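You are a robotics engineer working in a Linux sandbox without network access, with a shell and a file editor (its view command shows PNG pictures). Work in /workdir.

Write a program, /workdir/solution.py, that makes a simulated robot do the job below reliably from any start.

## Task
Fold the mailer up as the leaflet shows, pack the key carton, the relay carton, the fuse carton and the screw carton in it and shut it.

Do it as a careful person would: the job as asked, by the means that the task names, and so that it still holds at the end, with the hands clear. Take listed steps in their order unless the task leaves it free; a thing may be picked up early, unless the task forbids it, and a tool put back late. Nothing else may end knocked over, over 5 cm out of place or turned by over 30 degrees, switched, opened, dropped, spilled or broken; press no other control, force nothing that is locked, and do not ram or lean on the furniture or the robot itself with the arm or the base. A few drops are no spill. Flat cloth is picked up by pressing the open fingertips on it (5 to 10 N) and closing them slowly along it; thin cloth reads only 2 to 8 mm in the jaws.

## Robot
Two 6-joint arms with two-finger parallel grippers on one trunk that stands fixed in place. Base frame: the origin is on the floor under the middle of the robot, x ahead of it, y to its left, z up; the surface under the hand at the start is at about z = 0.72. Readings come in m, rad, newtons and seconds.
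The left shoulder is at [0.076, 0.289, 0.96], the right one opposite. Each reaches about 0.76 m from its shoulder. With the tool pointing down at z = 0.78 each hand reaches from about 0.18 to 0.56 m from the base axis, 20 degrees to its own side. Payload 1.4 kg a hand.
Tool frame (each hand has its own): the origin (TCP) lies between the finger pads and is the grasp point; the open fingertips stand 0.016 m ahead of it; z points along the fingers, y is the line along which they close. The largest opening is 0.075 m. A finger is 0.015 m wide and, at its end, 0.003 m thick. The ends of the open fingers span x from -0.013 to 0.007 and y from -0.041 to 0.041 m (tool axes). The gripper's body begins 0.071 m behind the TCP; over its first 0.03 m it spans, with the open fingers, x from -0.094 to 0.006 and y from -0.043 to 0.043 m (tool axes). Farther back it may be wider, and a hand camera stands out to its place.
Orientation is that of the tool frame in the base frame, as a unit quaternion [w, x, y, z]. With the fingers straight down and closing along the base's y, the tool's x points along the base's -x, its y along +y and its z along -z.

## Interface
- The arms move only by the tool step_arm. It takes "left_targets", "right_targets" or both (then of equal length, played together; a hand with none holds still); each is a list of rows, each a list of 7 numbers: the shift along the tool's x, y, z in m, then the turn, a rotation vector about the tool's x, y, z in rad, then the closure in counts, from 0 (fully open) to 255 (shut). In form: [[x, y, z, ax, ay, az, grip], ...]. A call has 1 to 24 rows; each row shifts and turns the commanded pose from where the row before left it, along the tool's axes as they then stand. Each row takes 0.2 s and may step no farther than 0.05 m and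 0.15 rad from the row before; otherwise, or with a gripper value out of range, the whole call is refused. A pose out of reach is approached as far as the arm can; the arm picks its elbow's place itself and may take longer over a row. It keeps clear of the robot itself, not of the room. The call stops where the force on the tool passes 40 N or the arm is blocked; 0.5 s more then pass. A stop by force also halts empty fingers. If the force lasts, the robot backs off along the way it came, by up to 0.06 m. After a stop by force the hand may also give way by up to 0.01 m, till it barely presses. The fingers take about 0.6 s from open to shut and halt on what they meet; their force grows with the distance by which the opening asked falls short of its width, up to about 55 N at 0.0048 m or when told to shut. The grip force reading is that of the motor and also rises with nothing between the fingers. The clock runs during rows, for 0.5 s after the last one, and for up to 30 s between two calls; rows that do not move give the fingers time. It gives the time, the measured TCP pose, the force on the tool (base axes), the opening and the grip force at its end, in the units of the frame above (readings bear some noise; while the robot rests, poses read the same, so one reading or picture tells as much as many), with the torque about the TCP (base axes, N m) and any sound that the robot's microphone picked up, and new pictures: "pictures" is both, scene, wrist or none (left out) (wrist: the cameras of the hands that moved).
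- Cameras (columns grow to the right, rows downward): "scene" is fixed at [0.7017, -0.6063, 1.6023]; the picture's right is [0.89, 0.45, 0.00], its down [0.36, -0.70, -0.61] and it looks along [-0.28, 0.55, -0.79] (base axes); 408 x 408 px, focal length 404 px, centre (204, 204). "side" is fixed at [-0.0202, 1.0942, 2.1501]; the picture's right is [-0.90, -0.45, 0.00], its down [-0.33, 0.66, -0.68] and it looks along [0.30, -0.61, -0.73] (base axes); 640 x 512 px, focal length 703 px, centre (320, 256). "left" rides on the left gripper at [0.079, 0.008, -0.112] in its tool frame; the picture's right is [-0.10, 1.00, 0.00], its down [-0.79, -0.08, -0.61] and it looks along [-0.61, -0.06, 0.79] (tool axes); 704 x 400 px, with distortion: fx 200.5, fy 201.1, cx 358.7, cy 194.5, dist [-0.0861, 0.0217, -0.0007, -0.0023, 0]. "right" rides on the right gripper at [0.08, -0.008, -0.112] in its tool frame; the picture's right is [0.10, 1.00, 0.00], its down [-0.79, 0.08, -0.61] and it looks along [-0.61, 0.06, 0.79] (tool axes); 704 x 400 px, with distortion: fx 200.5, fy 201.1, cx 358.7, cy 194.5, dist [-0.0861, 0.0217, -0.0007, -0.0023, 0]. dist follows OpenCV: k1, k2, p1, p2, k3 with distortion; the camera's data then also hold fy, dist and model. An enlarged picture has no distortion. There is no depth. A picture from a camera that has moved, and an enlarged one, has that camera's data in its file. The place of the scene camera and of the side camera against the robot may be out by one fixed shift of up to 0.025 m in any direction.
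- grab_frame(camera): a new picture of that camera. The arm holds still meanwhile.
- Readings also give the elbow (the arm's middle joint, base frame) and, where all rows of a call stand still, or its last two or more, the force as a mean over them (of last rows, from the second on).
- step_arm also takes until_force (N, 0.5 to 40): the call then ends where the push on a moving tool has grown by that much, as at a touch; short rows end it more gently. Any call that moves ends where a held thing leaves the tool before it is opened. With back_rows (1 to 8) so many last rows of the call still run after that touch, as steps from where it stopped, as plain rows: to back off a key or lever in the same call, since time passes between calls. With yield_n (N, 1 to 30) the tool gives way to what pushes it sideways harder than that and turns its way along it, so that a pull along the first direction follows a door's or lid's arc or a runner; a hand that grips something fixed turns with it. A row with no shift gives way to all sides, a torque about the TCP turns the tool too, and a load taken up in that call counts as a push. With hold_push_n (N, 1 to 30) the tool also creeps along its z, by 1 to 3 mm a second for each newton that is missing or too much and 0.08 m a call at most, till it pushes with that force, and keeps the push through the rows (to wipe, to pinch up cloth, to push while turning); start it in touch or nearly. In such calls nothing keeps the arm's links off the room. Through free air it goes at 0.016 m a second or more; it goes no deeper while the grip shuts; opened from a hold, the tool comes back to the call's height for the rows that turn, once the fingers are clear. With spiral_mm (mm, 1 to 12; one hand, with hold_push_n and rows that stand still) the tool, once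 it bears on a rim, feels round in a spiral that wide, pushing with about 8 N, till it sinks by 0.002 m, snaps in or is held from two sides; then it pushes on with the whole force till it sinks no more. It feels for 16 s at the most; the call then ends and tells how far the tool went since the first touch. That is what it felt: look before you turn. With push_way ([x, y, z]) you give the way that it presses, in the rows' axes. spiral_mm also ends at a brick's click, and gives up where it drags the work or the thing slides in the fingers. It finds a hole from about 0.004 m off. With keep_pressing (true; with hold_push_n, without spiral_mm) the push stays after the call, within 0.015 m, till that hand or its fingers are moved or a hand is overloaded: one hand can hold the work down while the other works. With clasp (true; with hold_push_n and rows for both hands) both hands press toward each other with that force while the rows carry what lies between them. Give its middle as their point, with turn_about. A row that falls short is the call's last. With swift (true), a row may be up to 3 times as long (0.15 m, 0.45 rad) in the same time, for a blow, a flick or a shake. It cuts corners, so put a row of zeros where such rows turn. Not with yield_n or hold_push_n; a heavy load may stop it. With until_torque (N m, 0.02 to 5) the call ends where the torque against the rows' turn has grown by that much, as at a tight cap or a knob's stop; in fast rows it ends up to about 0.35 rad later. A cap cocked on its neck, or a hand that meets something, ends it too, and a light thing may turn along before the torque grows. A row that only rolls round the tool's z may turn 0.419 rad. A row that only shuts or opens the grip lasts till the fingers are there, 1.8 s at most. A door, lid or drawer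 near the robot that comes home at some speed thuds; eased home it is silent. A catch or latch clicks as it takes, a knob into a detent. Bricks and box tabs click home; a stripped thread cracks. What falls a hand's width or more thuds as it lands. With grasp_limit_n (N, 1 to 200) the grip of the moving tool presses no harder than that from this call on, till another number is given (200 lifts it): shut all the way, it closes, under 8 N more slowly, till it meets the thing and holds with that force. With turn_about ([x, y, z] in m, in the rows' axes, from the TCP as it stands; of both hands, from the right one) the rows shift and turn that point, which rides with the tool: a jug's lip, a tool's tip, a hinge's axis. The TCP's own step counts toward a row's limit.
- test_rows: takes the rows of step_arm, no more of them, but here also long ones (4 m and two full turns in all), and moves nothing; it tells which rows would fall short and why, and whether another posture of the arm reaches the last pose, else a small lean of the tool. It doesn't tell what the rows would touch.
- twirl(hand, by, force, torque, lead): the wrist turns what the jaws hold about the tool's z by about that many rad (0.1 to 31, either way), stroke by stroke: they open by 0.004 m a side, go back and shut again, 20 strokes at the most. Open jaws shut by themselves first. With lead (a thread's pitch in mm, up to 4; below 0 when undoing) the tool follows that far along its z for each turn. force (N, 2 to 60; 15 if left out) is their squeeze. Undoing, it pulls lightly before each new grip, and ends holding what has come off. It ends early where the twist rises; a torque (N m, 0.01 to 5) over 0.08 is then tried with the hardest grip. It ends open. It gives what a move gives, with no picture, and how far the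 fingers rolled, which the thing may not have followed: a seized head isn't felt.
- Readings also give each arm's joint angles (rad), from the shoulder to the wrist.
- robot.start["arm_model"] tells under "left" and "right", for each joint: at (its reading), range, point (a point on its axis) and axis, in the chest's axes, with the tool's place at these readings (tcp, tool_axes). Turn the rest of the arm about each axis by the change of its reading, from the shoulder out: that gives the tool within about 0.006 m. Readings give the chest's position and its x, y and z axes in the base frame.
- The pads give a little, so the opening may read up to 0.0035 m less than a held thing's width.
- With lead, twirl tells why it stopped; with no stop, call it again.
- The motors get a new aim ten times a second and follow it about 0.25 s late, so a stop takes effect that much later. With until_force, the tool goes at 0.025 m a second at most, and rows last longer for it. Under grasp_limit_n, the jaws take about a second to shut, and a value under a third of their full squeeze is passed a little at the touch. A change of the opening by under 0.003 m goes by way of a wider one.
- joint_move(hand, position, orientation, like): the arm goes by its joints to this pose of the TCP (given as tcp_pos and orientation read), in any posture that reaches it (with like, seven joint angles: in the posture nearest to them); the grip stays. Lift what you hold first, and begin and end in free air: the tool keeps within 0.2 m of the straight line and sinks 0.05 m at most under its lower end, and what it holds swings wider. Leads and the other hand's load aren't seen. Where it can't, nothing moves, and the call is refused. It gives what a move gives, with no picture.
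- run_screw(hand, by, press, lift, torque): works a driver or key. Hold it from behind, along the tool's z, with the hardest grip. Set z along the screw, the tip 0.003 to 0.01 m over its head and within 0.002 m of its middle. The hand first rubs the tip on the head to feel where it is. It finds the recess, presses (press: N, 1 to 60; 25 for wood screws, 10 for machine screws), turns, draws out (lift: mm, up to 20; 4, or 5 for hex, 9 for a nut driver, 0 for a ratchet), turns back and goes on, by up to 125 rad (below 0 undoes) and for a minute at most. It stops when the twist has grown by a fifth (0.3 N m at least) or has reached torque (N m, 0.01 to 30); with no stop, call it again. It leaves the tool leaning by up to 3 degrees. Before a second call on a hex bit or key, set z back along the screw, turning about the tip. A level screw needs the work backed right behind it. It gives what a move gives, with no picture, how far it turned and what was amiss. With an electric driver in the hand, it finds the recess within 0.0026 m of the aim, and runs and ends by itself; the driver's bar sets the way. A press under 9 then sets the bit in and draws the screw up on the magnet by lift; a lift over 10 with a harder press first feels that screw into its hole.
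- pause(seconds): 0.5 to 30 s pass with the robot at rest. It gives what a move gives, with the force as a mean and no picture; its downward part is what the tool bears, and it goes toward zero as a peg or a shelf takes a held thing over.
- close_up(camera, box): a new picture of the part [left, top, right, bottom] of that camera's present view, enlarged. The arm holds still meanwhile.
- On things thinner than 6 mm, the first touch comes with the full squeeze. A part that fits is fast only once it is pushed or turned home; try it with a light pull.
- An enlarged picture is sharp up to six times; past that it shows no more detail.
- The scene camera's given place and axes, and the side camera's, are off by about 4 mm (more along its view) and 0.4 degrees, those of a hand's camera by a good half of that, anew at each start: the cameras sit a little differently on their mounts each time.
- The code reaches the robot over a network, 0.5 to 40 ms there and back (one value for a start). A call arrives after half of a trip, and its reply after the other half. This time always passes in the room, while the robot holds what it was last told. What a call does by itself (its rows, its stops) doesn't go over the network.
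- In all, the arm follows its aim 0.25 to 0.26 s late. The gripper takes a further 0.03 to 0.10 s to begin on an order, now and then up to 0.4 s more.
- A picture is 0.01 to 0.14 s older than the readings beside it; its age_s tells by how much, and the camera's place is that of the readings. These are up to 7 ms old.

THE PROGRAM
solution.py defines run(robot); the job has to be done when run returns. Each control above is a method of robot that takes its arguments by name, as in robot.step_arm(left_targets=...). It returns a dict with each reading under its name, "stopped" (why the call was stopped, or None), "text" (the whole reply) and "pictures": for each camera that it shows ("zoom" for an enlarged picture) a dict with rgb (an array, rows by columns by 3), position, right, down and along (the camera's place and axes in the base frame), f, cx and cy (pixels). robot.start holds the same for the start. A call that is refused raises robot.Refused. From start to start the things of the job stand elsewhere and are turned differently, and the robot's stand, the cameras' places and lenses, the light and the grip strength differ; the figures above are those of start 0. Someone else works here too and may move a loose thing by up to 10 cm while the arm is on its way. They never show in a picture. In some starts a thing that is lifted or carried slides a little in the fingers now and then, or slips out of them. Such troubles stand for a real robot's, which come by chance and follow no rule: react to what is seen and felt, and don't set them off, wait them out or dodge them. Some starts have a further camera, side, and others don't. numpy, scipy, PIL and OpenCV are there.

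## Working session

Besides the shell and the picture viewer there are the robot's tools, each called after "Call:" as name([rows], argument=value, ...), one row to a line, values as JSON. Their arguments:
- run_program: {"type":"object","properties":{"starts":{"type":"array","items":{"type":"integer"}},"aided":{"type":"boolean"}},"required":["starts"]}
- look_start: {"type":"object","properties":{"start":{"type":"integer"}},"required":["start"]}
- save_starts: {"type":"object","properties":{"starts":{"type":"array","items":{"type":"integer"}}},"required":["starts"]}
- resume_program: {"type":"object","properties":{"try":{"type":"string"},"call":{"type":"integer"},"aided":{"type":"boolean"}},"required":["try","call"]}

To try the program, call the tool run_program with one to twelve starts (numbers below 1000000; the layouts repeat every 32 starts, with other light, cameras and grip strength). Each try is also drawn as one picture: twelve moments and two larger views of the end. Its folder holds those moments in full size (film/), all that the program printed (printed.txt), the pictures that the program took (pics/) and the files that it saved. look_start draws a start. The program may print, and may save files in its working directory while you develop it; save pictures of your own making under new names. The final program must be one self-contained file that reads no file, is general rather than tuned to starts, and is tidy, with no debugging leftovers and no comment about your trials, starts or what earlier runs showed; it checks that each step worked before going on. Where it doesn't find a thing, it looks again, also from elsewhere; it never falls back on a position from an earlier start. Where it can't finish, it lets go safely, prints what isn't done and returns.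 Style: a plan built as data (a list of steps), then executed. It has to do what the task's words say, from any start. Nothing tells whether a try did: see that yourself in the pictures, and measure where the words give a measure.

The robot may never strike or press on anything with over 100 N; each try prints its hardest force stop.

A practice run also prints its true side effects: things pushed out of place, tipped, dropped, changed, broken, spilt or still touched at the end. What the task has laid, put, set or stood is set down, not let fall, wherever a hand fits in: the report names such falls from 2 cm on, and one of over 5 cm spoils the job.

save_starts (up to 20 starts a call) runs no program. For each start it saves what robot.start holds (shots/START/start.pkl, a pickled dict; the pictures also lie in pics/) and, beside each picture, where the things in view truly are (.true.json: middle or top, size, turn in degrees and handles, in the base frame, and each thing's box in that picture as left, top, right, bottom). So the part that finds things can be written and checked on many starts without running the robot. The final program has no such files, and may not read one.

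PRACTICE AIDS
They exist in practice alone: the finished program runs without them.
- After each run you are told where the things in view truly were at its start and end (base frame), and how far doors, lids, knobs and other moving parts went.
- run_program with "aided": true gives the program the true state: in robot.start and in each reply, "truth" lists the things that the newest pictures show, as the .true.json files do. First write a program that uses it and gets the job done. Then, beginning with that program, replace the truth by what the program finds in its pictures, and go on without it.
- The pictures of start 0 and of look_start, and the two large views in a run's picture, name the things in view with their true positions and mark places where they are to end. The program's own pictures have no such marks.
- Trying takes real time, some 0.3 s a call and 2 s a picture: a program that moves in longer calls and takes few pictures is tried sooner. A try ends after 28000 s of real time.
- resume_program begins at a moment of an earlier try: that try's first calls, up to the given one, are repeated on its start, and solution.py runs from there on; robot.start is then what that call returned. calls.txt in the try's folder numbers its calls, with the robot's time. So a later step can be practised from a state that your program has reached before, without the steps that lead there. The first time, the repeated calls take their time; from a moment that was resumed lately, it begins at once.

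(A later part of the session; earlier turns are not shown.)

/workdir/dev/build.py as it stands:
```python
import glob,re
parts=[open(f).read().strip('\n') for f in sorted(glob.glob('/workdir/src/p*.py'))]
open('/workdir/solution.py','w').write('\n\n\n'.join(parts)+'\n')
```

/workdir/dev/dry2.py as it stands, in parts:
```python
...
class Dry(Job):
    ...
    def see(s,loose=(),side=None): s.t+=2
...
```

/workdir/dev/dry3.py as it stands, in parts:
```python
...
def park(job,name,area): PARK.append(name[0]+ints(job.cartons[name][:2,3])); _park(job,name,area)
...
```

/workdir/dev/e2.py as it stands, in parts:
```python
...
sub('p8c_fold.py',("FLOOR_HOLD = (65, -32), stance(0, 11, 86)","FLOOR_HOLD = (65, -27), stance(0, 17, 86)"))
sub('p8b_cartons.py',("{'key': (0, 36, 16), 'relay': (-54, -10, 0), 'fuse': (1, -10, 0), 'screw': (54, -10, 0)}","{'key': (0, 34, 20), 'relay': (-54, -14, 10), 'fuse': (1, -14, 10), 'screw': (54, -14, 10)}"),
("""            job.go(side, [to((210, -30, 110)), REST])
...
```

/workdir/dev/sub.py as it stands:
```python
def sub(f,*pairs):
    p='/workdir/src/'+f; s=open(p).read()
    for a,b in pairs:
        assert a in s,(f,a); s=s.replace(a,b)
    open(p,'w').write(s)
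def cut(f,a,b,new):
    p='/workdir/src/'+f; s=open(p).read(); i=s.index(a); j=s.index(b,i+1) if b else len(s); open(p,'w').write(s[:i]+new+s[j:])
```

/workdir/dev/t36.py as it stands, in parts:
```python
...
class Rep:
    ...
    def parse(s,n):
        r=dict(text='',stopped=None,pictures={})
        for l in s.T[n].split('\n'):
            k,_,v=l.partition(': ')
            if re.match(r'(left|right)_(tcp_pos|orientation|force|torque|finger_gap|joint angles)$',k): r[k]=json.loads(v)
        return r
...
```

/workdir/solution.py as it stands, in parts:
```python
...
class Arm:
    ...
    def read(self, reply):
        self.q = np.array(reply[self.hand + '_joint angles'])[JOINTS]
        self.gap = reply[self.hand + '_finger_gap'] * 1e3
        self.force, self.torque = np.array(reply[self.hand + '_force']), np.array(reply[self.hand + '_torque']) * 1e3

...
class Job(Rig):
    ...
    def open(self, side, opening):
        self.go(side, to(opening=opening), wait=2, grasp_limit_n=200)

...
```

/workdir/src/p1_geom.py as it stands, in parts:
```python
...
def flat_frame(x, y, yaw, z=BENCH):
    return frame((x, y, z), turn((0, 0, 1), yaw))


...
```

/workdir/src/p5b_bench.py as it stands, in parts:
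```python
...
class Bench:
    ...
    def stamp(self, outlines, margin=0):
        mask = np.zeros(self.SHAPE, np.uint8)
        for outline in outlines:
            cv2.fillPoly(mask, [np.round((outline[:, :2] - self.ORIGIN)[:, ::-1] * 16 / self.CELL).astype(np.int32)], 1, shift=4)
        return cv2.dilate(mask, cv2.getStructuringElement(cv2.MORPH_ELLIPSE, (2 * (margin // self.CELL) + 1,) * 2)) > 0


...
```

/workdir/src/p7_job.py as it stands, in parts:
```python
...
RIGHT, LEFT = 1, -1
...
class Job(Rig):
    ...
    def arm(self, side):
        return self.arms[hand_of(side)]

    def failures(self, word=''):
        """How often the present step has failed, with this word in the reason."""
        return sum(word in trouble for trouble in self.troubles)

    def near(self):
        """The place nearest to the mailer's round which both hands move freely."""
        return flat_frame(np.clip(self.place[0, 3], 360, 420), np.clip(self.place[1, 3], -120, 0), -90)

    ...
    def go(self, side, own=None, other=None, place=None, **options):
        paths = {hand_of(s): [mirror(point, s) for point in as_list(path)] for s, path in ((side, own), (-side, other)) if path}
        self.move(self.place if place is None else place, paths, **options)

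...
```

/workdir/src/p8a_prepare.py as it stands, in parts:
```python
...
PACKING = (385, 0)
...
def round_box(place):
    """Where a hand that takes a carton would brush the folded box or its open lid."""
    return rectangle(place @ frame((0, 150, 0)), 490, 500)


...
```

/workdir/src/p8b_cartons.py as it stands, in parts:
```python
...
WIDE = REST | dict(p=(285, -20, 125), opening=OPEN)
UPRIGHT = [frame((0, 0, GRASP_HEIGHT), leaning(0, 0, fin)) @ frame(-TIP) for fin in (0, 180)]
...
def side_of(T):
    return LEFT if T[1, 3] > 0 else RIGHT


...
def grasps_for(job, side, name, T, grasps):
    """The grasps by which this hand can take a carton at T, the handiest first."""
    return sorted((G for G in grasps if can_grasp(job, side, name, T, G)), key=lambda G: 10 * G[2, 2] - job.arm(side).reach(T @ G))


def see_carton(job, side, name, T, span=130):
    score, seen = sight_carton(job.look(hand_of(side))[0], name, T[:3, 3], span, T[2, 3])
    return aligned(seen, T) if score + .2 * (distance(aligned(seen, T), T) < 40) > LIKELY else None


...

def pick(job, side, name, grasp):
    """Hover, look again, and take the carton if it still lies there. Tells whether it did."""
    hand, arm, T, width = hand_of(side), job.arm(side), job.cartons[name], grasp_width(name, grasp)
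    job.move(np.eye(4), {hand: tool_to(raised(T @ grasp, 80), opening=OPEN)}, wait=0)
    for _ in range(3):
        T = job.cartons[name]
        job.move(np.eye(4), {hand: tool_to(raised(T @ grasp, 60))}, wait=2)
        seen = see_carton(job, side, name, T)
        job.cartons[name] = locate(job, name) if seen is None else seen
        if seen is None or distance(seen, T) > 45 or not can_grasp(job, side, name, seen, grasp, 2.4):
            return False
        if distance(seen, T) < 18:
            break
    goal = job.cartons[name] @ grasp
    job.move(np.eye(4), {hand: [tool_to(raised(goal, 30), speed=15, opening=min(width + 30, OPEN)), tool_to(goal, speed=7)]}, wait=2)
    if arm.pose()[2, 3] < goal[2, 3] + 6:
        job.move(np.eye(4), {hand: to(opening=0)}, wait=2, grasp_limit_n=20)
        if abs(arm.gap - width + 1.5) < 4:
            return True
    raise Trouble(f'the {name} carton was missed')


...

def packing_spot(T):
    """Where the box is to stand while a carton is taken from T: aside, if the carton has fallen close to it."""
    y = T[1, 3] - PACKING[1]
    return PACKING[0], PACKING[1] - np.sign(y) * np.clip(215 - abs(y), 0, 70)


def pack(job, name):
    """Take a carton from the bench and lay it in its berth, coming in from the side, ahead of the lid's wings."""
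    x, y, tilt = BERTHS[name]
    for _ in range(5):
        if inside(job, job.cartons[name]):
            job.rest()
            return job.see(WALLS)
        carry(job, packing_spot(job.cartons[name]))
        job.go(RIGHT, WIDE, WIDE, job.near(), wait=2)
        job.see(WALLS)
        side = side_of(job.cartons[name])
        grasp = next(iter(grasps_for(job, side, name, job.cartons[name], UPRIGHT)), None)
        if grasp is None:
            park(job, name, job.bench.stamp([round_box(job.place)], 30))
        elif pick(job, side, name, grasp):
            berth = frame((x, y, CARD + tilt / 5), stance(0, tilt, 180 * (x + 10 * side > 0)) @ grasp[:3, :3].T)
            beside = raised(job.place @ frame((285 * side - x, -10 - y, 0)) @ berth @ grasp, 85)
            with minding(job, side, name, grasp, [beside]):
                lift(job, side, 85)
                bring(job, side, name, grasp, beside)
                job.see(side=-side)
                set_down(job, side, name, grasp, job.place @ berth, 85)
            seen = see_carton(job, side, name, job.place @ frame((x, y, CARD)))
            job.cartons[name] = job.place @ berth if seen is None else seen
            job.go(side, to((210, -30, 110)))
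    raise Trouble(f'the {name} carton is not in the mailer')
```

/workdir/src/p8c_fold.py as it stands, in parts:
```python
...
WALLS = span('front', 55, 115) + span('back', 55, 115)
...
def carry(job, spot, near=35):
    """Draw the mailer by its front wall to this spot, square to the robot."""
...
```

```bash
cd /workdir/dev; cp -r ../src /workdir/dev/src_100; python3 - <<'E'
from sub import *
sub('p8b_cartons.py',
('''def pick(job, side, name, grasp):
''','''def sits_well(job, side, name):
    """The gripped carton is seen with its middle between the fingers. After two misses the opening alone has to tell."""
    seen = see_carton(job, side, name, job.cartons[name], 80)
    return job.failures('missed') > 1 or (seen is not None and np.linalg.norm((seen - job.cartons[name])[:2, 3]) < 20)


def pick(job, side, name, grasp):
'''),
('''        if abs(arm.gap - width + 1.5) < 4:
''','''        if abs(arm.gap - width + 1.5) < 4 and sits_well(job, side, name):
'''),
('''def packing_spot(T):
    """Where the box is to stand while a carton is taken from T: aside, if the carton has fallen close to it."""
    y = T[1, 3] - PACKING[1]
    return PACKING[0], PACKING[1] - np.sign(y) * np.clip(215 - abs(y), 0, 70)
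''','''def packing_spot(T, room):
    """Where the box is to stand while a carton is taken from T: aside, if its middle is not `room` away."""
    y = T[1, 3] - PACKING[1]
    return PACKING[0], PACKING[1] - np.sign(y) * np.clip(room - abs(y), 0, 70)
'''),
('''        carry(job, packing_spot(job.cartons[name]))
        job.go(RIGHT, WIDE, WIDE, job.near(), wait=2)
        job.see(WALLS)
        side = side_of(job.cartons[name])
        grasp = next(iter(grasps_for(job, side, name, job.cartons[name], UPRIGHT)), None)
        if grasp is None:
            park(job, name, job.bench.stamp([round_box(job.place)], 30))
''','''        side = side_of(job.cartons[name])
        grasp = next(iter(grasps_for(job, side, name, job.cartons[name], UPRIGHT)), None)
        carry(job, packing_spot(job.cartons[name], 350 if grasp is None else 215))
        job.go(RIGHT, WIDE, WIDE, job.near(), wait=2)
        job.see(WALLS)
        if grasp is None:
            park(job, name, job.bench.stamp([round_box(job.place), round_box(flat_frame(*PACKING, -90))], 30))
'''))
E
python3 dry3.py "[7,11,29,30,17,25,24,14]"; python3 dry2.py 32 "[7,11,29,30,25]"; grep -n "^def take_front" -A26 ../src/p8c_fold.py | cut -c1-200
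```

```text
7 k98 r56 PARKr[229,207] f69 s69
11 k98 r70 f69 PARKf[194,-284] s69
29 k98 r51 PARKr[222,209] f69 s69
30 k98 r56 PARKr[248,287] f69 s69
17 k98 PARKk[226,393] r70 f69 PARKf[271,-353] s69
25 k98 r70 PARKr[558,313] f69 s69
24 k98 r70 f69 PARKf[255,-370] s69
14 k98 r70 f69 s69 PARKs[293,-396]
7 edge158 st[395,-110] k[400,320] s[300,-420] 8:0.1,r,start_back:93 9:0.09,r,fold_back:115 t=899 cpu5
11 edge158 st[395,-70] k[460,320] s[480,-360] t=862 cpu5
29 edge162 st[395,-70] k[360,320] f[460,-540] s[220,-560] t=908 cpu6
30 edge162 st[395,-80] f[400,-460] s[300,-400] t=899 cpu6
25 edge222 st[395,-70] k[380,340] f[300,-400] t=873 cpu6
153:def take_front(job, side, x, z, force, lean=0):
154-    """Grip the front wall from above."""
155-    job.release()
156-    y = -62 - z * cos(job.angles['front'])
157-    job.go(side, [to((x + 55, -55, 125), stance(0, 0, 145), opening=50, tip=TIP), to((x, y - 3, 95), stance(0, 0, 180)),
158-                  to((x, y, z), stance(lean, 0, 180), speed=20)], wait=2)
159-    job.go(side, to(opening=20), wait=2)
160-    if job.grip(side, force) < .8:
161-        raise Trouble('the front wall was missed')
162-
163-
164-def leave_front(job, side):
165-    job.go(side, to())
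166-    job.open(side, 34)
167-    job.go(side, [to((*job.aim(side)[:2], 100), stance(0, 0, 180), speed=25), to((150, -50, 125), stance(10, 0, 135)), REST])
168-
169-
170-def square_front(job):
171-    """Grip the front wall and stand it upright."""
172-    if 86 < job.angles['front'] < 95:
173-        return
174-    take_front(job, LEFT, 40, 25, 15)
175-    job.go(LEFT, to((40, -63, 25), stance(0, -4, 180), (0, 0, -1)), wait=4)
176-    leave_front(job, LEFT)
177-    job.rest()
178-    job.see(WALLS)
179-    job.expect('front', 82 - 5 * job.failures(), 97)
```

```bash
cd /workdir; python3 dev/build.py; cp solution.py dev/final_102.py; python3 -c "import ast;ast.parse(open('solution.py').read())"; diff dev/final_100.py solution.py | head -60
```

```text
1238a1239,1244
> def sits_well(job, side, name):
>     """The gripped carton is seen with its middle between the fingers. After two misses the opening alone has to tell."""
>     seen = see_carton(job, side, name, job.cartons[name], 80)
>     return job.failures('missed') > 1 or (seen is not None and np.linalg.norm((seen - job.cartons[name])[:2, 3]) < 20)
> 
> 
1256c1262
<         if abs(arm.gap - width + 1.5) < 4:
---
>         if abs(arm.gap - width + 1.5) < 4 and sits_well(job, side, name):
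1382,1383c1388,1389
< def packing_spot(T):
<     """Where the box is to stand while a carton is taken from T: aside, if the carton has fallen close to it."""
---
> def packing_spot(T, room):
>     """Where the box is to stand while a carton is taken from T: aside, if its middle is not `room` away."""
1385c1391
<     return PACKING[0], PACKING[1] - np.sign(y) * np.clip(215 - abs(y), 0, 70)
---
>     return PACKING[0], PACKING[1] - np.sign(y) * np.clip(room - abs(y), 0, 70)
1395,1397d1400
<         carry(job, packing_spot(job.cartons[name]))
<         job.go(RIGHT, WIDE, WIDE, job.near(), wait=2)
<         job.see(WALLS)
1399a1403,1405
>         carry(job, packing_spot(job.cartons[name], 350 if grasp is None else 215))
>         job.go(RIGHT, WIDE, WIDE, job.near(), wait=2)
>         job.see(WALLS)
1401c1407
<             park(job, name, job.bench.stamp([round_box(job.place)], 30))
---
>             park(job, name, job.bench.stamp([round_box(job.place), round_box(flat_frame(*PACKING, -90))], 30))
```

Call:
run_program(starts=[263,267,285,286,272,256,265,268,273,274,280,281])

```text
start 263: the program ran to its end; ended at 901 s after 504 calls; force stops 0; side effects: none; picture: runs/102_start263/film.png
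truly, at the start (base frame, m): mailer middle [0.376, -0.102, 0.721], turned -134.0 degrees; key carton middle [0.401, 0.208, 0.728], turned -137.0 degrees; mailer inside top [0.378, -0.104, 0.723], turned -134.0 degrees; relay carton middle [0.229, 0.207, 0.73], turned -106.0 degrees; fuse carton middle [0.34, -0.528, 0.728], turned -3.0 degrees; screw carton middle [0.334, -0.367, 0.728], turned 134.0 degrees; mailer right back ear middle [0.352, -0.257, 0.721], turned to 0.0 degrees (shut 90.0, open 0.0); mailer right lid wing middle [0.427, -0.314, 0.721], turned to 0.0 degrees (shut 90.0, open 0.0); mailer front wall middle [0.309, -0.037, 0.721], turned to 0.0 degrees (shut 90.0, open 0.0); mailer right inner wall middle [0.233, -0.247, 0.721], turned to 0.0 degrees (shut 90.0, open 0.0); mailer right wall top middle [0.257, -0.223, 0.721], turned to 0.0 degrees (shut 90.0, open 0.0); mailer right outer wall middle [0.281, -0.198, 0.721], turned to 0.0 degrees (shut 90.0, open 0.0); mailer left front ear middle [0.4, 0.054, 0.721], turned to -0.0 degrees (shut 90.0, open 0.0); mailer right front ear middle [0.221, -0.128, 0.721], turned to -0.0 degrees (shut 90.0, open 0.0); mailer back wall middle [0.442, -0.167, 0.721], turned to -0.0 degrees (shut 90.0, open 0.0); mailer lid middle [0.507, -0.231, 0.721], turned to -0.0 degrees (shut 90.0, open 0.0)
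truly, at the end (base frame, m): mailer middle [0.366, -0.01, 0.721], turned -90.0 degrees; key carton middle [0.403, -0.012, 0.731], turned 90.0 degrees; mailer inside top [0.37, -0.01, 0.723], turned -90.0 degrees; relay carton middle [0.354, 0.031, 0.733], turned 90.0 degrees; fuse carton middle [0.354, -0.017, 0.731], turned 178.0 degrees; screw carton middle [0.354, -0.06, 0.731], turned 180.0 degrees; mailer left wall top middle [0.366, 0.09, 0.784], turned to 91.0 degrees (shut 90.0, open 0.0); mailer right wall top middle [0.366, -0.11, 0.784], turned to 92.1 degrees (shut 90.0, open 0.0); mailer left front ear middle [0.331, 0.09, 0.753], turned to 89.5 degrees (shut 90.0, open 0.0); mailer left outer wall middle [0.366, 0.093, 0.753], turned to 89.6 degrees (shut 90.0, open 0.0); mailer right front ear middle [0.331, -0.11, 0.753], turned to 89.5 degrees (shut 90.0, open 0.0); mailer right outer wall middle [0.366, -0.114, 0.753], turned to 89.6 degrees (shut 90.0, open 0.0); mailer left inner wall middle [0.366, 0.086, 0.753], turned to 88.4 degrees (shut 90.0, open 0.0); mailer right inner wall middle [0.366, -0.107, 0.753], turned to 87.2 degrees (shut 90.0, open 0.0); mailer left lid wing middle [0.366, 0.076, 0.759], turned to 103.3 degrees (shut 90.0, open 0.0); mailer right lid wing middle [0.367, -0.1, 0.759], turned to 94.9 degrees (shut 90.0, open 0.0)
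truly, parts that move: mailer right back ear turns from 90 (shut) to 0 (open) degrees: 0 at the start, -74.4 to 172 on the way, 89.6 at the end; mailer right lid wing turns from 90 (shut) to 0 (open) degrees: 0 at the start, -18.7 to 172 on the way, 94.9 at the end; mailer front wall turns from 90 (shut) to 0 (open) degrees: 0 at the start, 0 to 160.9 on the way, 87.9 at the end; mailer right inner wall turns from 90 (shut) to 0 (open) degrees: 0 at the start, 0 to 109.1 on the way, 87.2 at the end; mailer right wall top turns from 90 (shut) to 0 (open) degrees: 0 at the start, -0.8 to 99 on the way, 92.1 at the end; mailer right outer wall turns from 90 (shut) to 0 (open) degrees: 0 at the start, -1.1 to 90.4 on the way, 89.6 at the end; mailer left front ear turns from 90 (shut) to 0 (open) degrees: -0 at the start, -76.7 to 172 on the way, 89.5 at the end; mailer right front ear turns from 90 (shut) to 0 (open) degrees: -0 at the start, -76.7 to 172 on the way, 89.5 at the end
The mailer is folded, packed and shut.

start 267: the program ran to its end; ended at 933 s after 536 calls; force stops 0; side effects: none; picture: runs/102_start267/film.png
truly, at the start (base frame, m): mailer middle [0.312, -0.054, 0.721], turned -87.0 degrees; key carton middle [0.425, 0.284, 0.728], turned -48.0 degrees; mailer inside top [0.316, -0.054, 0.723], turned -87.0 degrees; relay carton middle [0.312, 0.328, 0.73], turned -141.0 degrees; fuse carton middle [0.194, -0.284, 0.728], turned -58.0 degrees; screw carton middle [0.458, -0.278, 0.728], turned -100.0 degrees; mailer right outer wall middle [0.319, -0.189, 0.721], turned to 0.0 degrees (shut 90.0, open 0.0); mailer right wall top middle [0.321, -0.224, 0.721], turned to 0.0 degrees (shut 90.0, open 0.0); mailer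 right inner wall middle [0.323, -0.258, 0.721], turned to 0.0 degrees (shut 90.0, open 0.0); mailer right back ear middle [0.41, -0.176, 0.721], turned to 0.0 degrees (shut 90.0, open 0.0); mailer left wall top middle [0.303, 0.116, 0.721], turned to 0.0 degrees (shut 90.0, open 0.0); mailer left inner wall middle [0.301, 0.15, 0.721], turned to 0.0 degrees (shut 90.0, open 0.0); mailer left outer wall middle [0.305, 0.081, 0.721], turned to 0.0 degrees (shut 90.0, open 0.0); mailer right front ear middle [0.227, -0.186, 0.721], turned to -0.0 degrees (shut 90.0, open 0.0); mailer left back ear middle [0.397, 0.078, 0.721], turned to 0.0 degrees (shut 90.0, open 0.0); mailer left front ear middle [0.214, 0.068, 0.721], turned to -0.0 degrees (shut 90.0, open 0.0)
truly, at the end (base frame, m): mailer middle [0.4, -0.009, 0.721], turned -92.0 degrees; key carton middle [0.436, -0.008, 0.731], turned -92.0 degrees; mailer inside top [0.404, -0.009, 0.723], turned -92.0 degrees; relay carton middle [0.392, 0.037, 0.733], turned 88.0 degrees; screw carton middle [0.387, -0.06, 0.731], turned 178.0 degrees; mailer left wall top middle [0.403, 0.091, 0.784], turned to 92.2 degrees (shut 90.0, open 0.0); mailer right wall top middle [0.398, -0.109, 0.784], turned to 91.7 degrees (shut 90.0, open 0.0); mailer left front ear middle [0.368, 0.092, 0.753], turned to 89.6 degrees (shut 90.0, open 0.0); mailer left outer wall middle [0.403, 0.095, 0.753], turned to 89.6 degrees (shut 90.0, open 0.0); mailer right outer wall middle [0.397, -0.112, 0.753], turned to 89.6 degrees (shut 90.0, open 0.0); mailer right front ear middle [0.363, -0.108, 0.753], turned to 89.5 degrees (shut 90.0, open 0.0); mailer left inner wall middle [0.403, 0.087, 0.753], turned to 87.1 degrees (shut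 90.0, open 0.0); mailer right inner wall middle [0.398, -0.105, 0.753], turned to 87.7 degrees (shut 90.0, open 0.0); mailer right lid wing middle [0.398, -0.099, 0.759], turned to 94.8 degrees (shut 90.0, open 0.0); mailer left lid wing middle [0.403, 0.078, 0.759], turned to 103.3 degrees (shut 90.0, open 0.0); mailer left back ear middle [0.436, 0.09, 0.751], turned to 89.6 degrees (shut 90.0, open 0.0)
truly, parts that move: mailer right outer wall turns from 90 (shut) to 0 (open) degrees: 0 at the start, -1.1 to 90.7 on the way, 89.6 at the end; mailer right wall top turns from 90 (shut) to 0 (open) degrees: 0 at the start, -0.7 to 99.3 on the way, 91.7 at the end; mailer right inner wall turns from 90 (shut) to 0 (open) degrees: 0 at the start, 0 to 110.3 on the way, 87.7 at the end; mailer right back ear turns from 90 (shut) to 0 (open) degrees: 0 at the start, -71 to 172 on the way, 89.6 at the end; mailer left wall top turns from 90 (shut) to 0 (open) degrees: 0 at the start, -0.8 to 98.9 on the way, 92.2 at the end; mailer left inner wall turns from 90 (shut) to 0 (open) degrees: 0 at the start, 0 to 110.2 on the way, 87.1 at the end; mailer left outer wall turns from 90 (shut) to 0 (open) degrees: 0 at the start, -3.8 to 90.5 on the way, 89.6 at the end; mailer right front ear turns from 90 (shut) to 0 (open) degrees: -0 at the start, -66.2 to 172 on the way, 89.5 at the end
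Could not pack the key carton: the key carton was missed
The mailer is folded, packed and shut.

start 285: the program ran to its end; ended at 924 s after 514 calls; force stops 0; side effects: none; picture: runs/102_start285/film.png
truly, at the start (base frame, m): mailer middle [0.379, -0.306, 0.721], turned -109.0 degrees; key carton middle [0.363, 0.286, 0.728], turned 148.0 degrees; mailer inside top [0.383, -0.307, 0.723], turned -109.0 degrees; relay carton middle [0.222, 0.209, 0.73], turned 162.0 degrees; fuse carton middle [0.329, -0.036, 0.728], turned 135.0 degrees; screw carton middle [0.231, -0.27, 0.728], turned 50.0 degrees; mailer front wall middle [0.291, -0.275, 0.721], turned to 0.0 degrees (shut 90.0, open 0.0); mailer left front ear middle [0.335, -0.155, 0.721], turned to -0.0 degrees (shut 90.0, open 0.0); mailer right front ear middle [0.25, -0.395, 0.721], turned to -0.0 degrees (shut 90.0, open 0.0); mailer left outer wall middle [0.424, -0.178, 0.721], turned to 0.0 degrees (shut 90.0, open 0.0); mailer right outer wall middle [0.334, -0.433, 0.721], turned to 0.0 degrees (shut 90.0, open 0.0); mailer left wall top middle [0.435, -0.145, 0.721], turned to 0.0 degrees (shut 90.0, open 0.0); mailer back wall middle [0.467, -0.336, 0.721], turned to -0.0 degrees (shut 90.0, open 0.0); mailer right wall top middle [0.323, -0.466, 0.721], turned to 0.0 degrees (shut 90.0, open 0.0); mailer left inner wall middle [0.447, -0.113, 0.721], turned to 0.0 degrees (shut 90.0, open 0.0); mailer left back ear middle [0.508, -0.216, 0.721], turned to 0.0 degrees (shut 90.0, open 0.0)
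truly, at the end (base frame, m): mailer middle [0.377, 0.006, 0.721], turned -87.0 degrees; key carton middle [0.412, 0.009, 0.731], turned 93.0 degrees; mailer inside top [0.381, 0.006, 0.723], turned -87.0 degrees; relay carton middle [0.361, 0.05, 0.733], turned 91.0 degrees; fuse carton middle [0.364, -0.004, 0.731], turned -178.0 degrees; screw carton middle [0.365, -0.05, 0.731], turned 2.0 degrees; mailer left wall top middle [0.372, 0.106, 0.784], turned to 92.0 degrees (shut 90.0, open 0.0); mailer right wall top middle [0.381, -0.094, 0.784], turned to 92.7 degrees (shut 90.0, open 0.0); mailer left outer wall middle [0.372, 0.109, 0.753], turned to 89.6 degrees (shut 90.0, open 0.0); mailer left front ear middle [0.338, 0.104, 0.752], turned to 89.6 degrees (shut 90.0, open 0.0); mailer right front ear middle [0.347, -0.096, 0.752], turned to 89.6 degrees (shut 90.0, open 0.0); mailer right outer wall middle [0.381, -0.097, 0.753], turned to 89.6 degrees (shut 90.0, open 0.0); mailer left inner wall middle [0.372, 0.102, 0.753], turned to 87.4 degrees (shut 90.0, open 0.0); mailer left lid wing middle [0.373, 0.092, 0.759], turned to 103.2 degrees (shut 90.0, open 0.0); mailer right inner wall middle [0.381, -0.09, 0.753], turned to 86.6 degrees (shut 90.0, open 0.0); mailer right lid wing middle [0.381, -0.084, 0.759], turned to 95.4 degrees (shut 90.0, open 0.0)
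truly, parts that move: mailer front wall turns from 90 (shut) to 0 (open) degrees: 0 at the start, -0.1 to 160.7 on the way, 89.1 at the end; mailer left front ear turns from 90 (shut) to 0 (open) degrees: -0 at the start, -75.9 to 171.8 on the way, 89.6 at the end; mailer right front ear turns from 90 (shut) to 0 (open) degrees: -0 at the start, -75.9 to 172 on the way, 89.6 at the end; mailer left outer wall turns from 90 (shut) to 0 (open) degrees: 0 at the start, -1 to 90.4 on the way, 89.6 at the end; mailer right outer wall turns from 90 (shut) to 0 (open) degrees: 0 at the start, -1 to 90.4 on the way, 89.6 at the end; mailer left wall top turns from 90 (shut) to 0 (open) degrees: 0 at the start, -0.9 to 98.1 on the way, 92 at the end; mailer back wall turns from 90 (shut) to 0 (open) degrees: -0 at the start, -0.1 to 160.5 on the way, 91.2 at the end; mailer right wall top turns from 90 (shut) to 0 (open) degrees: 0 at the start, -0.7 to 99.1 on the way, 92.7 at the end
The mailer is folded, packed and shut.

start 286: the program ran to its end; ended at 1045 s after 593 calls; force stops 3, the hardest at 40 N; side effects: none; picture: runs/102_start286/film.png
truly, at the start (base frame, m): mailer middle [0.455, -0.141, 0.721], turned 12.0 degrees; key carton middle [0.44, 0.34, 0.728], turned 25.0 degrees; mailer inside top [0.454, -0.137, 0.723], turned 12.0 degrees; relay carton middle [0.248, 0.287, 0.73], turned -4.0 degrees; fuse carton middle [0.397, -0.369, 0.728], turned -143.0 degrees; screw carton middle [0.254, -0.314, 0.728], turned -155.0 degrees; mailer left front ear middle [0.348, -0.256, 0.721], turned to -0.0 degrees (shut 90.0, open 0.0); mailer left lid wing middle [0.304, 0.017, 0.721], turned to 0.0 degrees (shut 90.0, open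 0.0); mailer front wall middle [0.473, -0.232, 0.721], turned to 0.0 degrees (shut 90.0, open 0.0); mailer tuck flap middle [0.4, 0.126, 0.721], turned to -0.0 degrees (shut 90.0, open 0.0); mailer lid middle [0.417, 0.04, 0.721], turned to -0.0 degrees (shut 90.0, open 0.0); mailer left outer wall middle [0.322, -0.168, 0.721], turned to 0.0 degrees (shut 90.0, open 0.0); mailer left wall top middle [0.288, -0.175, 0.721], turned to 0.0 degrees (shut 90.0, open 0.0); mailer left back ear middle [0.311, -0.077, 0.721], turned to 0.0 degrees (shut 90.0, open 0.0); mailer back wall middle [0.436, -0.05, 0.721], turned to -0.0 degrees (shut 90.0, open 0.0); mailer left inner wall middle [0.255, -0.182, 0.721], turned to 0.0 degrees (shut 90.0, open 0.0)
truly, at the end (base frame, m): mailer middle [0.392, -0.006, 0.721], turned -90.0 degrees; key carton middle [0.429, -0.003, 0.731], turned -87.0 degrees; mailer inside top [0.396, -0.006, 0.723], turned -90.0 degrees; relay carton middle [0.379, 0.038, 0.733], turned -90.0 degrees; fuse carton middle [0.383, -0.02, 0.731], turned -1.0 degrees; screw carton middle [0.381, -0.066, 0.731], turned 1.0 degrees; mailer right wall top middle [0.392, -0.106, 0.784], turned to 90.6 degrees (shut 90.0, open 0.0); mailer left wall top middle [0.391, 0.094, 0.784], turned to 92.4 degrees (shut 90.0, open 0.0); mailer right outer wall middle [0.393, -0.11, 0.753], turned to 89.6 degrees (shut 90.0, open 0.0); mailer right front ear middle [0.358, -0.107, 0.752], turned to 89.5 degrees (shut 90.0, open 0.0); mailer left front ear middle [0.357, 0.094, 0.752], turned to 89.5 degrees (shut 90.0, open 0.0); mailer left outer wall middle [0.391, 0.097, 0.753], turned to 89.6 degrees (shut 90.0, open 0.0); mailer right inner wall middle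 [0.392, -0.103, 0.753], turned to 88.8 degrees (shut 90.0, open 0.0); mailer right lid wing middle [0.393, -0.096, 0.759], turned to 94.9 degrees (shut 90.0, open 0.0); mailer left inner wall middle [0.391, 0.09, 0.753], turned to 86.9 degrees (shut 90.0, open 0.0); mailer left lid wing middle [0.391, 0.08, 0.759], turned to 103.3 degrees (shut 90.0, open 0.0)
truly, parts that move: mailer left front ear turns from 90 (shut) to 0 (open) degrees: -0 at the start, -75.5 to 172 on the way, 89.5 at the end; mailer left lid wing turns from 90 (shut) to 0 (open) degrees: 0 at the start, 0 to 172 on the way, 103.3 at the end; mailer front wall turns from 90 (shut) to 0 (open) degrees: 0 at the start, -0.5 to 160.6 on the way, 89.1 at the end; mailer tuck flap turns from 90 (shut) to 0 (open) degrees: -0 at the start, -0 to 115.2 on the way, 88.6 at the end; mailer lid turns from 90 (shut) to 0 (open) degrees: -0 at the start, -4.7 to 91 on the way, 91 at the end; mailer left outer wall turns from 90 (shut) to 0 (open) degrees: 0 at the start, -3.6 to 90.4 on the way, 89.6 at the end; mailer left wall top turns from 90 (shut) to 0 (open) degrees: 0 at the start, -0.8 to 98.7 on the way, 92.4 at the end; mailer left back ear turns from 90 (shut) to 0 (open) degrees: 0 at the start, -32.9 to 165 on the way, 89.6 at the end
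Could not slide the blank to the working place: stopped in row 5 (right hand): the force on the tool passed its limit at 40 N (the readings are from after the stop); the commanded pose is now the measured one
Could not fold the back wall up: stopped in row 8 (right hand): the force on the tool passed its limit at 40 N (the readings are from after the stop); the commanded pose is now the measured one
Could not fold the back wall up: stopped in row 8 (right hand): the force on the tool passed its limit at 40 N (the readings are from after the stop); the commanded pose is now the measured one
The mailer is folded, packed and shut.

start 272: the program ran to its end; ended at 874 s after 483 calls; force stops 0; side effects: none; picture: runs/102_start272/film.png
truly, at the start (base frame, m): mailer middle [0.346, -0.036, 0.721], turned -97.0 degrees; key carton middle [0.437, 0.283, 0.728], turned -136.0 degrees; mailer inside top [0.35, -0.036, 0.723], turned -97.0 degrees; relay carton middle [0.386, 0.44, 0.73], turned -121.0 degrees; fuse carton middle [0.222, -0.281, 0.728], turned 85.0 degrees; screw carton middle [0.35, -0.352, 0.728], turned 46.0 degrees; mailer right outer wall middle [0.329, -0.17, 0.721], turned to 0.0 degrees (shut 90.0, open 0.0); mailer right front ear middle [0.239, -0.15, 0.721], turned to -0.0 degrees (shut 90.0, open 0.0); mailer right wall top middle [0.325, -0.204, 0.721], turned to 0.0 degrees (shut 90.0, open 0.0); mailer left front ear middle [0.272, 0.102, 0.721], turned to -0.0 degrees (shut 90.0, open 0.0); mailer front wall middle [0.254, -0.024, 0.721], turned to 0.0 degrees (shut 90.0, open 0.0); mailer right back ear middle [0.421, -0.174, 0.721], turned to 0.0 degrees (shut 90.0, open 0.0); mailer left wall top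 middle [0.368, 0.133, 0.721], turned to 0.0 degrees (shut 90.0, open 0.0); mailer left outer wall middle [0.364, 0.098, 0.721], turned to 0.0 degrees (shut 90.0, open 0.0); mailer right inner wall middle [0.32, -0.238, 0.721], turned to 0.0 degrees (shut 90.0, open 0.0); mailer left inner wall middle [0.373, 0.167, 0.721], turned to 0.0 degrees (shut 90.0, open 0.0)
truly, at the end (base frame, m): mailer middle [0.381, 0.011, 0.721], turned -89.0 degrees; key carton middle [0.422, 0.013, 0.731], turned 90.0 degrees; mailer inside top [0.385, 0.011, 0.723], turned -89.0 degrees; relay carton middle [0.371, 0.057, 0.733], turned 89.0 degrees; fuse carton middle [0.37, 0.004, 0.731], turned -179.0 degrees; screw carton middle [0.37, -0.039, 0.731], turned 3.0 degrees; mailer right wall top middle [0.382, -0.089, 0.784], turned to 92.9 degrees (shut 90.0, open 0.0); mailer left wall top middle [0.379, 0.111, 0.784], turned to 92.2 degrees (shut 90.0, open 0.0); mailer left front ear middle [0.344, 0.111, 0.752], turned to 89.5 degrees (shut 90.0, open 0.0); mailer right outer wall middle [0.382, -0.092, 0.753], turned to 89.6 degrees (shut 90.0, open 0.0); mailer right front ear middle [0.348, -0.089, 0.752], turned to 89.5 degrees (shut 90.0, open 0.0); mailer left outer wall middle [0.379, 0.115, 0.753], turned to 89.6 degrees (shut 90.0, open 0.0); mailer right inner wall middle [0.382, -0.085, 0.753], turned to 86.4 degrees (shut 90.0, open 0.0); mailer right lid wing middle [0.382, -0.079, 0.759], turned to 95.1 degrees (shut 90.0, open 0.0); mailer left inner wall middle [0.379, 0.108, 0.753], turned to 87.2 degrees (shut 90.0, open 0.0); mailer left lid wing middle [0.379, 0.098, 0.759], turned to 103.3 degrees (shut 90.0, open 0.0)
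truly, parts that move: mailer right outer wall turns from 90 (shut) to 0 (open) degrees: 0 at the start, -1.1 to 90.8 on the way, 89.6 at the end; mailer right front ear turns from 90 (shut) to 0 (open) degrees: -0 at the start, -70.8 to 172 on the way, 89.5 at the end; mailer right wall top turns from 90 (shut) to 0 (open) degrees: 0 at the start, -0.7 to 98.7 on the way, 92.9 at the end; mailer left front ear turns from 90 (shut) to 0 (open) degrees: -0 at the start, -70.8 to 171.9 on the way, 89.5 at the end; mailer front wall turns from 90 (shut) to 0 (open) degrees: 0 at the start, 0 to 159.7 on the way, 89.1 at the end; mailer right back ear turns from 90 (shut) to 0 (open) degrees: 0 at the start, -68.9 to 172 on the way, 89.6 at the end; mailer left wall top turns from 90 (shut) to 0 (open) degrees: 0 at the start, -0.9 to 99 on the way, 92.2 at the end; mailer left outer wall turns from 90 (shut) to 0 (open) degrees: 0 at the start, -2.7 to 90.4 on the way, 89.6 at the end
The mailer is folded, packed and shut.

start 256: the program ran to its end; ended at 841 s after 464 calls; force stops 0; side effects: none; picture: runs/102_start256/film.png
truly, at the start (base frame, m): mailer middle [0.413, -0.1, 0.721], turned -116.0 degrees; key carton middle [0.341, 0.182, 0.728], turned -53.0 degrees; mailer inside top [0.417, -0.102, 0.723], turned -116.0 degrees; relay carton middle [0.41, 0.356, 0.73], turned -89.0 degrees; fuse carton middle [0.385, -0.458, 0.728], turned 119.0 degrees; screw carton middle [0.531, -0.413, 0.728], turned 86.0 degrees; mailer left front ear middle [0.387, 0.054, 0.721], turned to -0.0 degrees (shut 90.0, open 0.0); mailer front wall middle [0.33, -0.059, 0.721], turned to 0.0 degrees (shut 90.0, open 0.0); mailer left outer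 wall middle [0.473, 0.021, 0.721], turned to 0.0 degrees (shut 90.0, open 0.0); mailer left wall top middle [0.488, 0.052, 0.721], turned to 0.0 degrees (shut 90.0, open 0.0); mailer left inner wall middle [0.504, 0.083, 0.721], turned to 0.0 degrees (shut 90.0, open 0.0); mailer right front ear middle [0.275, -0.174, 0.721], turned to -0.0 degrees (shut 90.0, open 0.0); mailer right outer wall middle [0.354, -0.222, 0.721], turned to 0.0 degrees (shut 90.0, open 0.0); mailer right wall top middle [0.338, -0.253, 0.721], turned to 0.0 degrees (shut 90.0, open 0.0); mailer right inner wall middle [0.323, -0.284, 0.721], turned to 0.0 degrees (shut 90.0, open 0.0); mailer left back ear middle [0.552, -0.027, 0.721], turned to 0.0 degrees (shut 90.0, open 0.0)
truly, at the end (base frame, m): mailer middle [0.392, -0.012, 0.721], turned -91.0 degrees; key carton middle [0.429, -0.019, 0.731], turned 89.0 degrees; mailer inside top [0.396, -0.012, 0.723], turned -91.0 degrees; relay carton middle [0.381, 0.03, 0.733], turned 88.0 degrees; fuse carton middle [0.38, -0.023, 0.731], turned 179.0 degrees; screw carton middle [0.38, -0.068, 0.731], turned 179.0 degrees; mailer right wall top middle [0.39, -0.112, 0.784], turned to 92.3 degrees (shut 90.0, open 0.0); mailer left wall top middle [0.394, 0.088, 0.785], turned to 88.6 degrees (shut 90.0, open 0.0); mailer right outer wall middle [0.39, -0.116, 0.753], turned to 89.6 degrees (shut 90.0, open 0.0); mailer right front ear middle [0.355, -0.112, 0.752], turned to 89.5 degrees (shut 90.0, open 0.0); mailer left front ear middle [0.359, 0.089, 0.752], turned to 89.5 degrees (shut 90.0, open 0.0); mailer left outer wall middle [0.394, 0.091, 0.753], turned to 89.6 degrees (shut 90.0, open 0.0); mailer right inner wall middle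 [0.39, -0.109, 0.753], turned to 87.0 degrees (shut 90.0, open 0.0); mailer left inner wall middle [0.394, 0.084, 0.754], turned to 90.8 degrees (shut 90.0, open 0.0); mailer right lid wing middle [0.39, -0.102, 0.759], turned to 95.2 degrees (shut 90.0, open 0.0); mailer left lid wing middle [0.394, 0.074, 0.759], turned to 103.2 degrees (shut 90.0, open 0.0)
truly, parts that move: mailer left front ear turns from 90 (shut) to 0 (open) degrees: -0 at the start, -78.6 to 172 on the way, 89.5 at the end; mailer front wall turns from 90 (shut) to 0 (open) degrees: 0 at the start, 0 to 161.4 on the way, 89.1 at the end; mailer left outer wall turns from 90 (shut) to 0 (open) degrees: 0 at the start, -0.8 to 90.4 on the way, 89.6 at the end; mailer left wall top turns from 90 (shut) to 0 (open) degrees: 0 at the start, -0.8 to 98.7 on the way, 88.6 at the end; mailer left inner wall turns from 90 (shut) to 0 (open) degrees: 0 at the start, 0 to 110.6 on the way, 90.8 at the end; mailer right front ear turns from 90 (shut) to 0 (open) degrees: -0 at the start, -78.6 to 172 on the way, 89.5 at the end; mailer right outer wall turns from 90 (shut) to 0 (open) degrees: 0 at the start, -1.2 to 90.4 on the way, 89.6 at the end; mailer right wall top turns from 90 (shut) to 0 (open) degrees: 0 at the start, -0.7 to 99.2 on the way, 92.3 at the end
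The mailer is folded, packed and shut.

start 265: the program ran to its end; ended at 875 s after 496 calls; force stops 0; side effects: none; picture: runs/102_start265/film.png
truly, at the start (base frame, m): mailer middle [0.409, 0.007, 0.721], turned -70.0 degrees; key carton middle [0.542, 0.422, 0.728], turned 176.0 degrees; mailer inside top [0.412, 0.008, 0.723], turned -70.0 degrees; relay carton middle [0.501, 0.269, 0.73], turned -124.0 degrees; fuse carton middle [0.354, -0.376, 0.728], turned 100.0 degrees; screw carton middle [0.357, -0.265, 0.728], turned -111.0 degrees; mailer right front ear middle [0.367, -0.145, 0.721], turned to -0.0 degrees (shut 90.0, open 0.0); mailer right wall top middle [0.467, -0.153, 0.721], turned to 0.0 degrees (shut 90.0, open 0.0); mailer right inner wall middle [0.479, -0.185, 0.721], turned to 0.0 degrees (shut 90.0, open 0.0); mailer right outer wall middle [0.455, -0.12, 0.721], turned to 0.0 degrees (shut 90.0, open 0.0); mailer left wall top middle [0.35, 0.166, 0.721], turned to 0.0 degrees (shut 90.0, open 0.0); mailer left inner wall middle [0.338, 0.198, 0.721], turned to 0.0 degrees (shut 90.0, open 0.0); mailer left outer wall middle [0.362, 0.133, 0.721], turned to 0.0 degrees (shut 90.0, open 0.0); mailer left back ear middle [0.451, 0.158, 0.721], turned to 0.0 degrees (shut 90.0, open 0.0); mailer left front ear middle [0.279, 0.094, 0.721], turned to -0.0 degrees (shut 90.0, open 0.0); mailer front wall middle [0.322, -0.025, 0.721], turned to 0.0 degrees (shut 90.0, open 0.0)
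truly, at the end (base frame, m): mailer middle [0.38, -0.002, 0.721], turned -90.0 degrees; key carton middle [0.423, 0.001, 0.731], turned 92.0 degrees; mailer inside top [0.384, -0.002, 0.723], turned -90.0 degrees; relay carton middle [0.37, 0.041, 0.733], turned 90.0 degrees; fuse carton middle [0.369, -0.009, 0.731], turned 180.0 degrees; screw carton middle [0.369, -0.055, 0.731], turned 180.0 degrees; mailer right wall top middle [0.38, -0.102, 0.784], turned to 92.3 degrees (shut 90.0, open 0.0); mailer left wall top middle [0.38, 0.099, 0.784], turned to 91.5 degrees (shut 90.0, open 0.0); mailer right outer wall middle [0.38, -0.105, 0.753], turned to 89.6 degrees (shut 90.0, open 0.0); mailer right front ear middle [0.346, -0.102, 0.752], turned to 89.5 degrees (shut 90.0, open 0.0); mailer left front ear middle [0.346, 0.098, 0.752], turned to 89.5 degrees (shut 90.0, open 0.0); mailer left outer wall middle [0.38, 0.102, 0.753], turned to 89.6 degrees (shut 90.0, open 0.0); mailer right inner wall middle [0.38, -0.098, 0.753], turned to 87.1 degrees (shut 90.0, open 0.0); mailer right lid wing middle [0.381, -0.092, 0.759], turned to 94.3 degrees (shut 90.0, open 0.0); mailer left inner wall middle [0.38, 0.095, 0.753], turned to 87.8 degrees (shut 90.0, open 0.0); mailer left lid wing middle [0.381, 0.085, 0.759], turned to 103.2 degrees (shut 90.0, open 0.0)
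truly, parts that move: mailer right front ear turns from 90 (shut) to 0 (open) degrees: -0 at the start, -74.2 to 172 on the way, 89.5 at the end; mailer right wall top turns from 90 (shut) to 0 (open) degrees: 0 at the start, -0.7 to 99.5 on the way, 92.3 at the end; mailer right inner wall turns from 90 (shut) to 0 (open) degrees: 0 at the start, -0.2 to 110 on the way, 87.1 at the end; mailer right outer wall turns from 90 (shut) to 0 (open) degrees: 0 at the start, -1 to 90.5 on the way, 89.6 at the end; mailer left wall top turns from 90 (shut) to 0 (open) degrees: 0 at the start, -0.9 to 98.6 on the way, 91.5 at the end; mailer left inner wall turns from 90 (shut) to 0 (open) degrees: 0 at the start, 0 to 111.1 on the way, 87.8 at the end; mailer left outer wall turns from 90 (shut) to 0 (open) degrees: 0 at the start, -0.7 to 90.4 on the way, 89.6 at the end; mailer left back ear turns from 90 (shut) to 0 (open) degrees: 0 at the start, -45.8 to 170 on the way, 90 at the end
The mailer is folded, packed and shut.

start 268: the program ran to its end; ended at 1039 s after 591 calls; force stops 0; side effects: none; picture: runs/102_start268/film.png
truly, at the start (base frame, m): mailer middle [0.471, -0.148, 0.721], turned -122.0 degrees; key carton middle [0.496, 0.143, 0.728], turned -125.0 degrees; mailer inside top [0.474, -0.15, 0.723], turned -122.0 degrees; relay carton middle [0.604, 0.156, 0.73], turned -108.0 degrees; fuse carton middle [0.513, -0.479, 0.728], turned 66.0 degrees; screw carton middle [0.486, -0.406, 0.728], turned -165.0 degrees; display circuit board middle [0.413, 0.519, 0.738], turned -91.0 degrees; display circuit board middle [0.491, 0.519, 0.738], turned -89.0 degrees; mailer right front ear middle [0.325, -0.207, 0.721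], turned to -0.0 degrees (shut 90.0, open 0.0); hold-down bar middle [0.53, 0.408, 0.735], turned -90.0 degrees; mailer right outer wall middle [0.398, -0.262, 0.721], turned to 0.0 degrees (shut 90.0, open 0.0); mailer right wall top middle [0.38, -0.291, 0.721], turned to 0.0 degrees (shut 90.0, open 0.0); hold-down bar middle [0.53, 0.363, 0.735], turned -90.0 degrees; mailer right inner wall middle [0.361, -0.32, 0.721], turned to 0.0 degrees (shut 90.0, open 0.0); display circuit board middle [0.569, 0.519, 0.738], turned -91.0 degrees; foam parts rest middle [0.54, 0.518, 0.727], turned -90.0 degrees
truly, at the end (base frame, m): mailer middle [0.396, -0.009, 0.721], turned -92.0 degrees; key carton middle [0.431, -0.009, 0.731], turned 84.0 degrees; mailer inside top [0.4, -0.009, 0.723], turned -92.0 degrees; relay carton middle [0.38, 0.032, 0.733], turned 105.0 degrees; fuse carton middle [0.382, -0.023, 0.731], turned 179.0 degrees; screw carton middle [0.382, -0.062, 0.731], turned -2.0 degrees; mailer left wall top middle [0.399, 0.091, 0.784], turned to 91.6 degrees (shut 90.0, open 0.0); mailer right wall top middle [0.393, -0.109, 0.784], turned to 91.7 degrees (shut 90.0, open 0.0); mailer left front ear middle [0.364, 0.092, 0.752], turned to 89.6 degrees (shut 90.0, open 0.0); mailer left outer wall middle [0.399, 0.094, 0.753], turned to 89.6 degrees (shut 90.0, open 0.0); mailer right outer wall middle [0.393, -0.113, 0.753], turned to 89.6 degrees (shut 90.0, open 0.0); mailer right front ear middle [0.359, -0.108, 0.752], turned to 89.5 degrees (shut 90.0, open 0.0); mailer left inner wall middle [0.398, 0.087, 0.753], turned to 87.7 degrees (shut 90.0, open 0.0); mailer right inner wall middle [0.393, -0.105, 0.753], turned to 87.7 degrees (shut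 90.0, open 0.0); mailer left lid wing middle [0.398, 0.078, 0.759], turned to 103.2 degrees (shut 90.0, open 0.0); mailer right lid wing middle [0.394, -0.099, 0.759], turned to 94.4 degrees (shut 90.0, open 0.0)
truly, parts that move: mailer right front ear turns from 90 (shut) to 0 (open) degrees: -0 at the start, -76.9 to 172 on the way, 89.5 at the end; mailer right outer wall turns from 90 (shut) to 0 (open) degrees: 0 at the start, -1.5 to 90.4 on the way, 89.6 at the end; mailer right wall top turns from 90 (shut) to 0 (open) degrees: 0 at the start, -0.7 to 99.6 on the way, 91.7 at the end; mailer right inner wall turns from 90 (shut) to 0 (open) degrees: 0 at the start, 0 to 109.8 on the way, 87.7 at the end; mailer left front ear turns from 90 (shut) to 0 (open) degrees: -0 at the start, -76.9 to 172 on the way, 89.6 at the end; mailer right back ear turns from 90 (shut) to 0 (open) degrees: 0 at the start, -74.7 to 172 on the way, 89.6 at the end; mailer front wall turns from 90 (shut) to 0 (open) degrees: 0 at the start, -0.2 to 161 on the way, 89.1 at the end; mailer left outer wall turns from 90 (shut) to 0 (open) degrees: 0 at the start, -0.3 to 90.4 on the way, 89.6 at the end
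The mailer is folded, packed and shut.

start 273: the program ran to its end; ended at 861 s after 479 calls; force stops 0; side effects: none; picture: runs/102_start273/film.png
truly, at the start (base frame, m): mailer middle [0.33, 0.034, 0.721], turned -76.0 degrees; key carton middle [0.226, 0.393, 0.728], turned -128.0 degrees; mailer inside top [0.334, 0.035, 0.723], turned -76.0 degrees; relay carton middle [0.368, 0.312, 0.73], turned 15.0 degrees; fuse carton middle [0.271, -0.353, 0.728], turned 94.0 degrees; screw carton middle [0.394, -0.31, 0.728], turned 10.0 degrees; mailer right wall top middle [0.37, -0.131, 0.721], turned to 0.0 degrees (shut 90.0, open 0.0); mailer right inner wall middle [0.378, -0.164, 0.721], turned to 0.0 degrees (shut 90.0, open 0.0); mailer right outer wall middle [0.361, -0.097, 0.721], turned to 0.0 degrees (shut 90.0, open 0.0); mailer right front ear middle [0.271, -0.111, 0.721], turned to -0.0 degrees (shut 90.0, open 0.0); mailer right back ear middle [0.449, -0.068, 0.721], turned to 0.0 degrees (shut 90.0, open 0.0); mailer left outer wall middle [0.298, 0.165, 0.721], turned to 0.0 degrees (shut 90.0, open 0.0); mailer left wall top middle [0.29, 0.199, 0.721], turned to 0.0 degrees (shut 90.0, open 0.0); mailer left inner wall middle [0.282, 0.232, 0.721], turned to 0.0 degrees (shut 90.0, open 0.0); mailer left front ear middle [0.211, 0.136, 0.721], turned to -0.0 degrees (shut 90.0, open 0.0); mailer right lid wing middle [0.537, -0.035, 0.721], turned to 0.0 degrees (shut 90.0, open 0.0)
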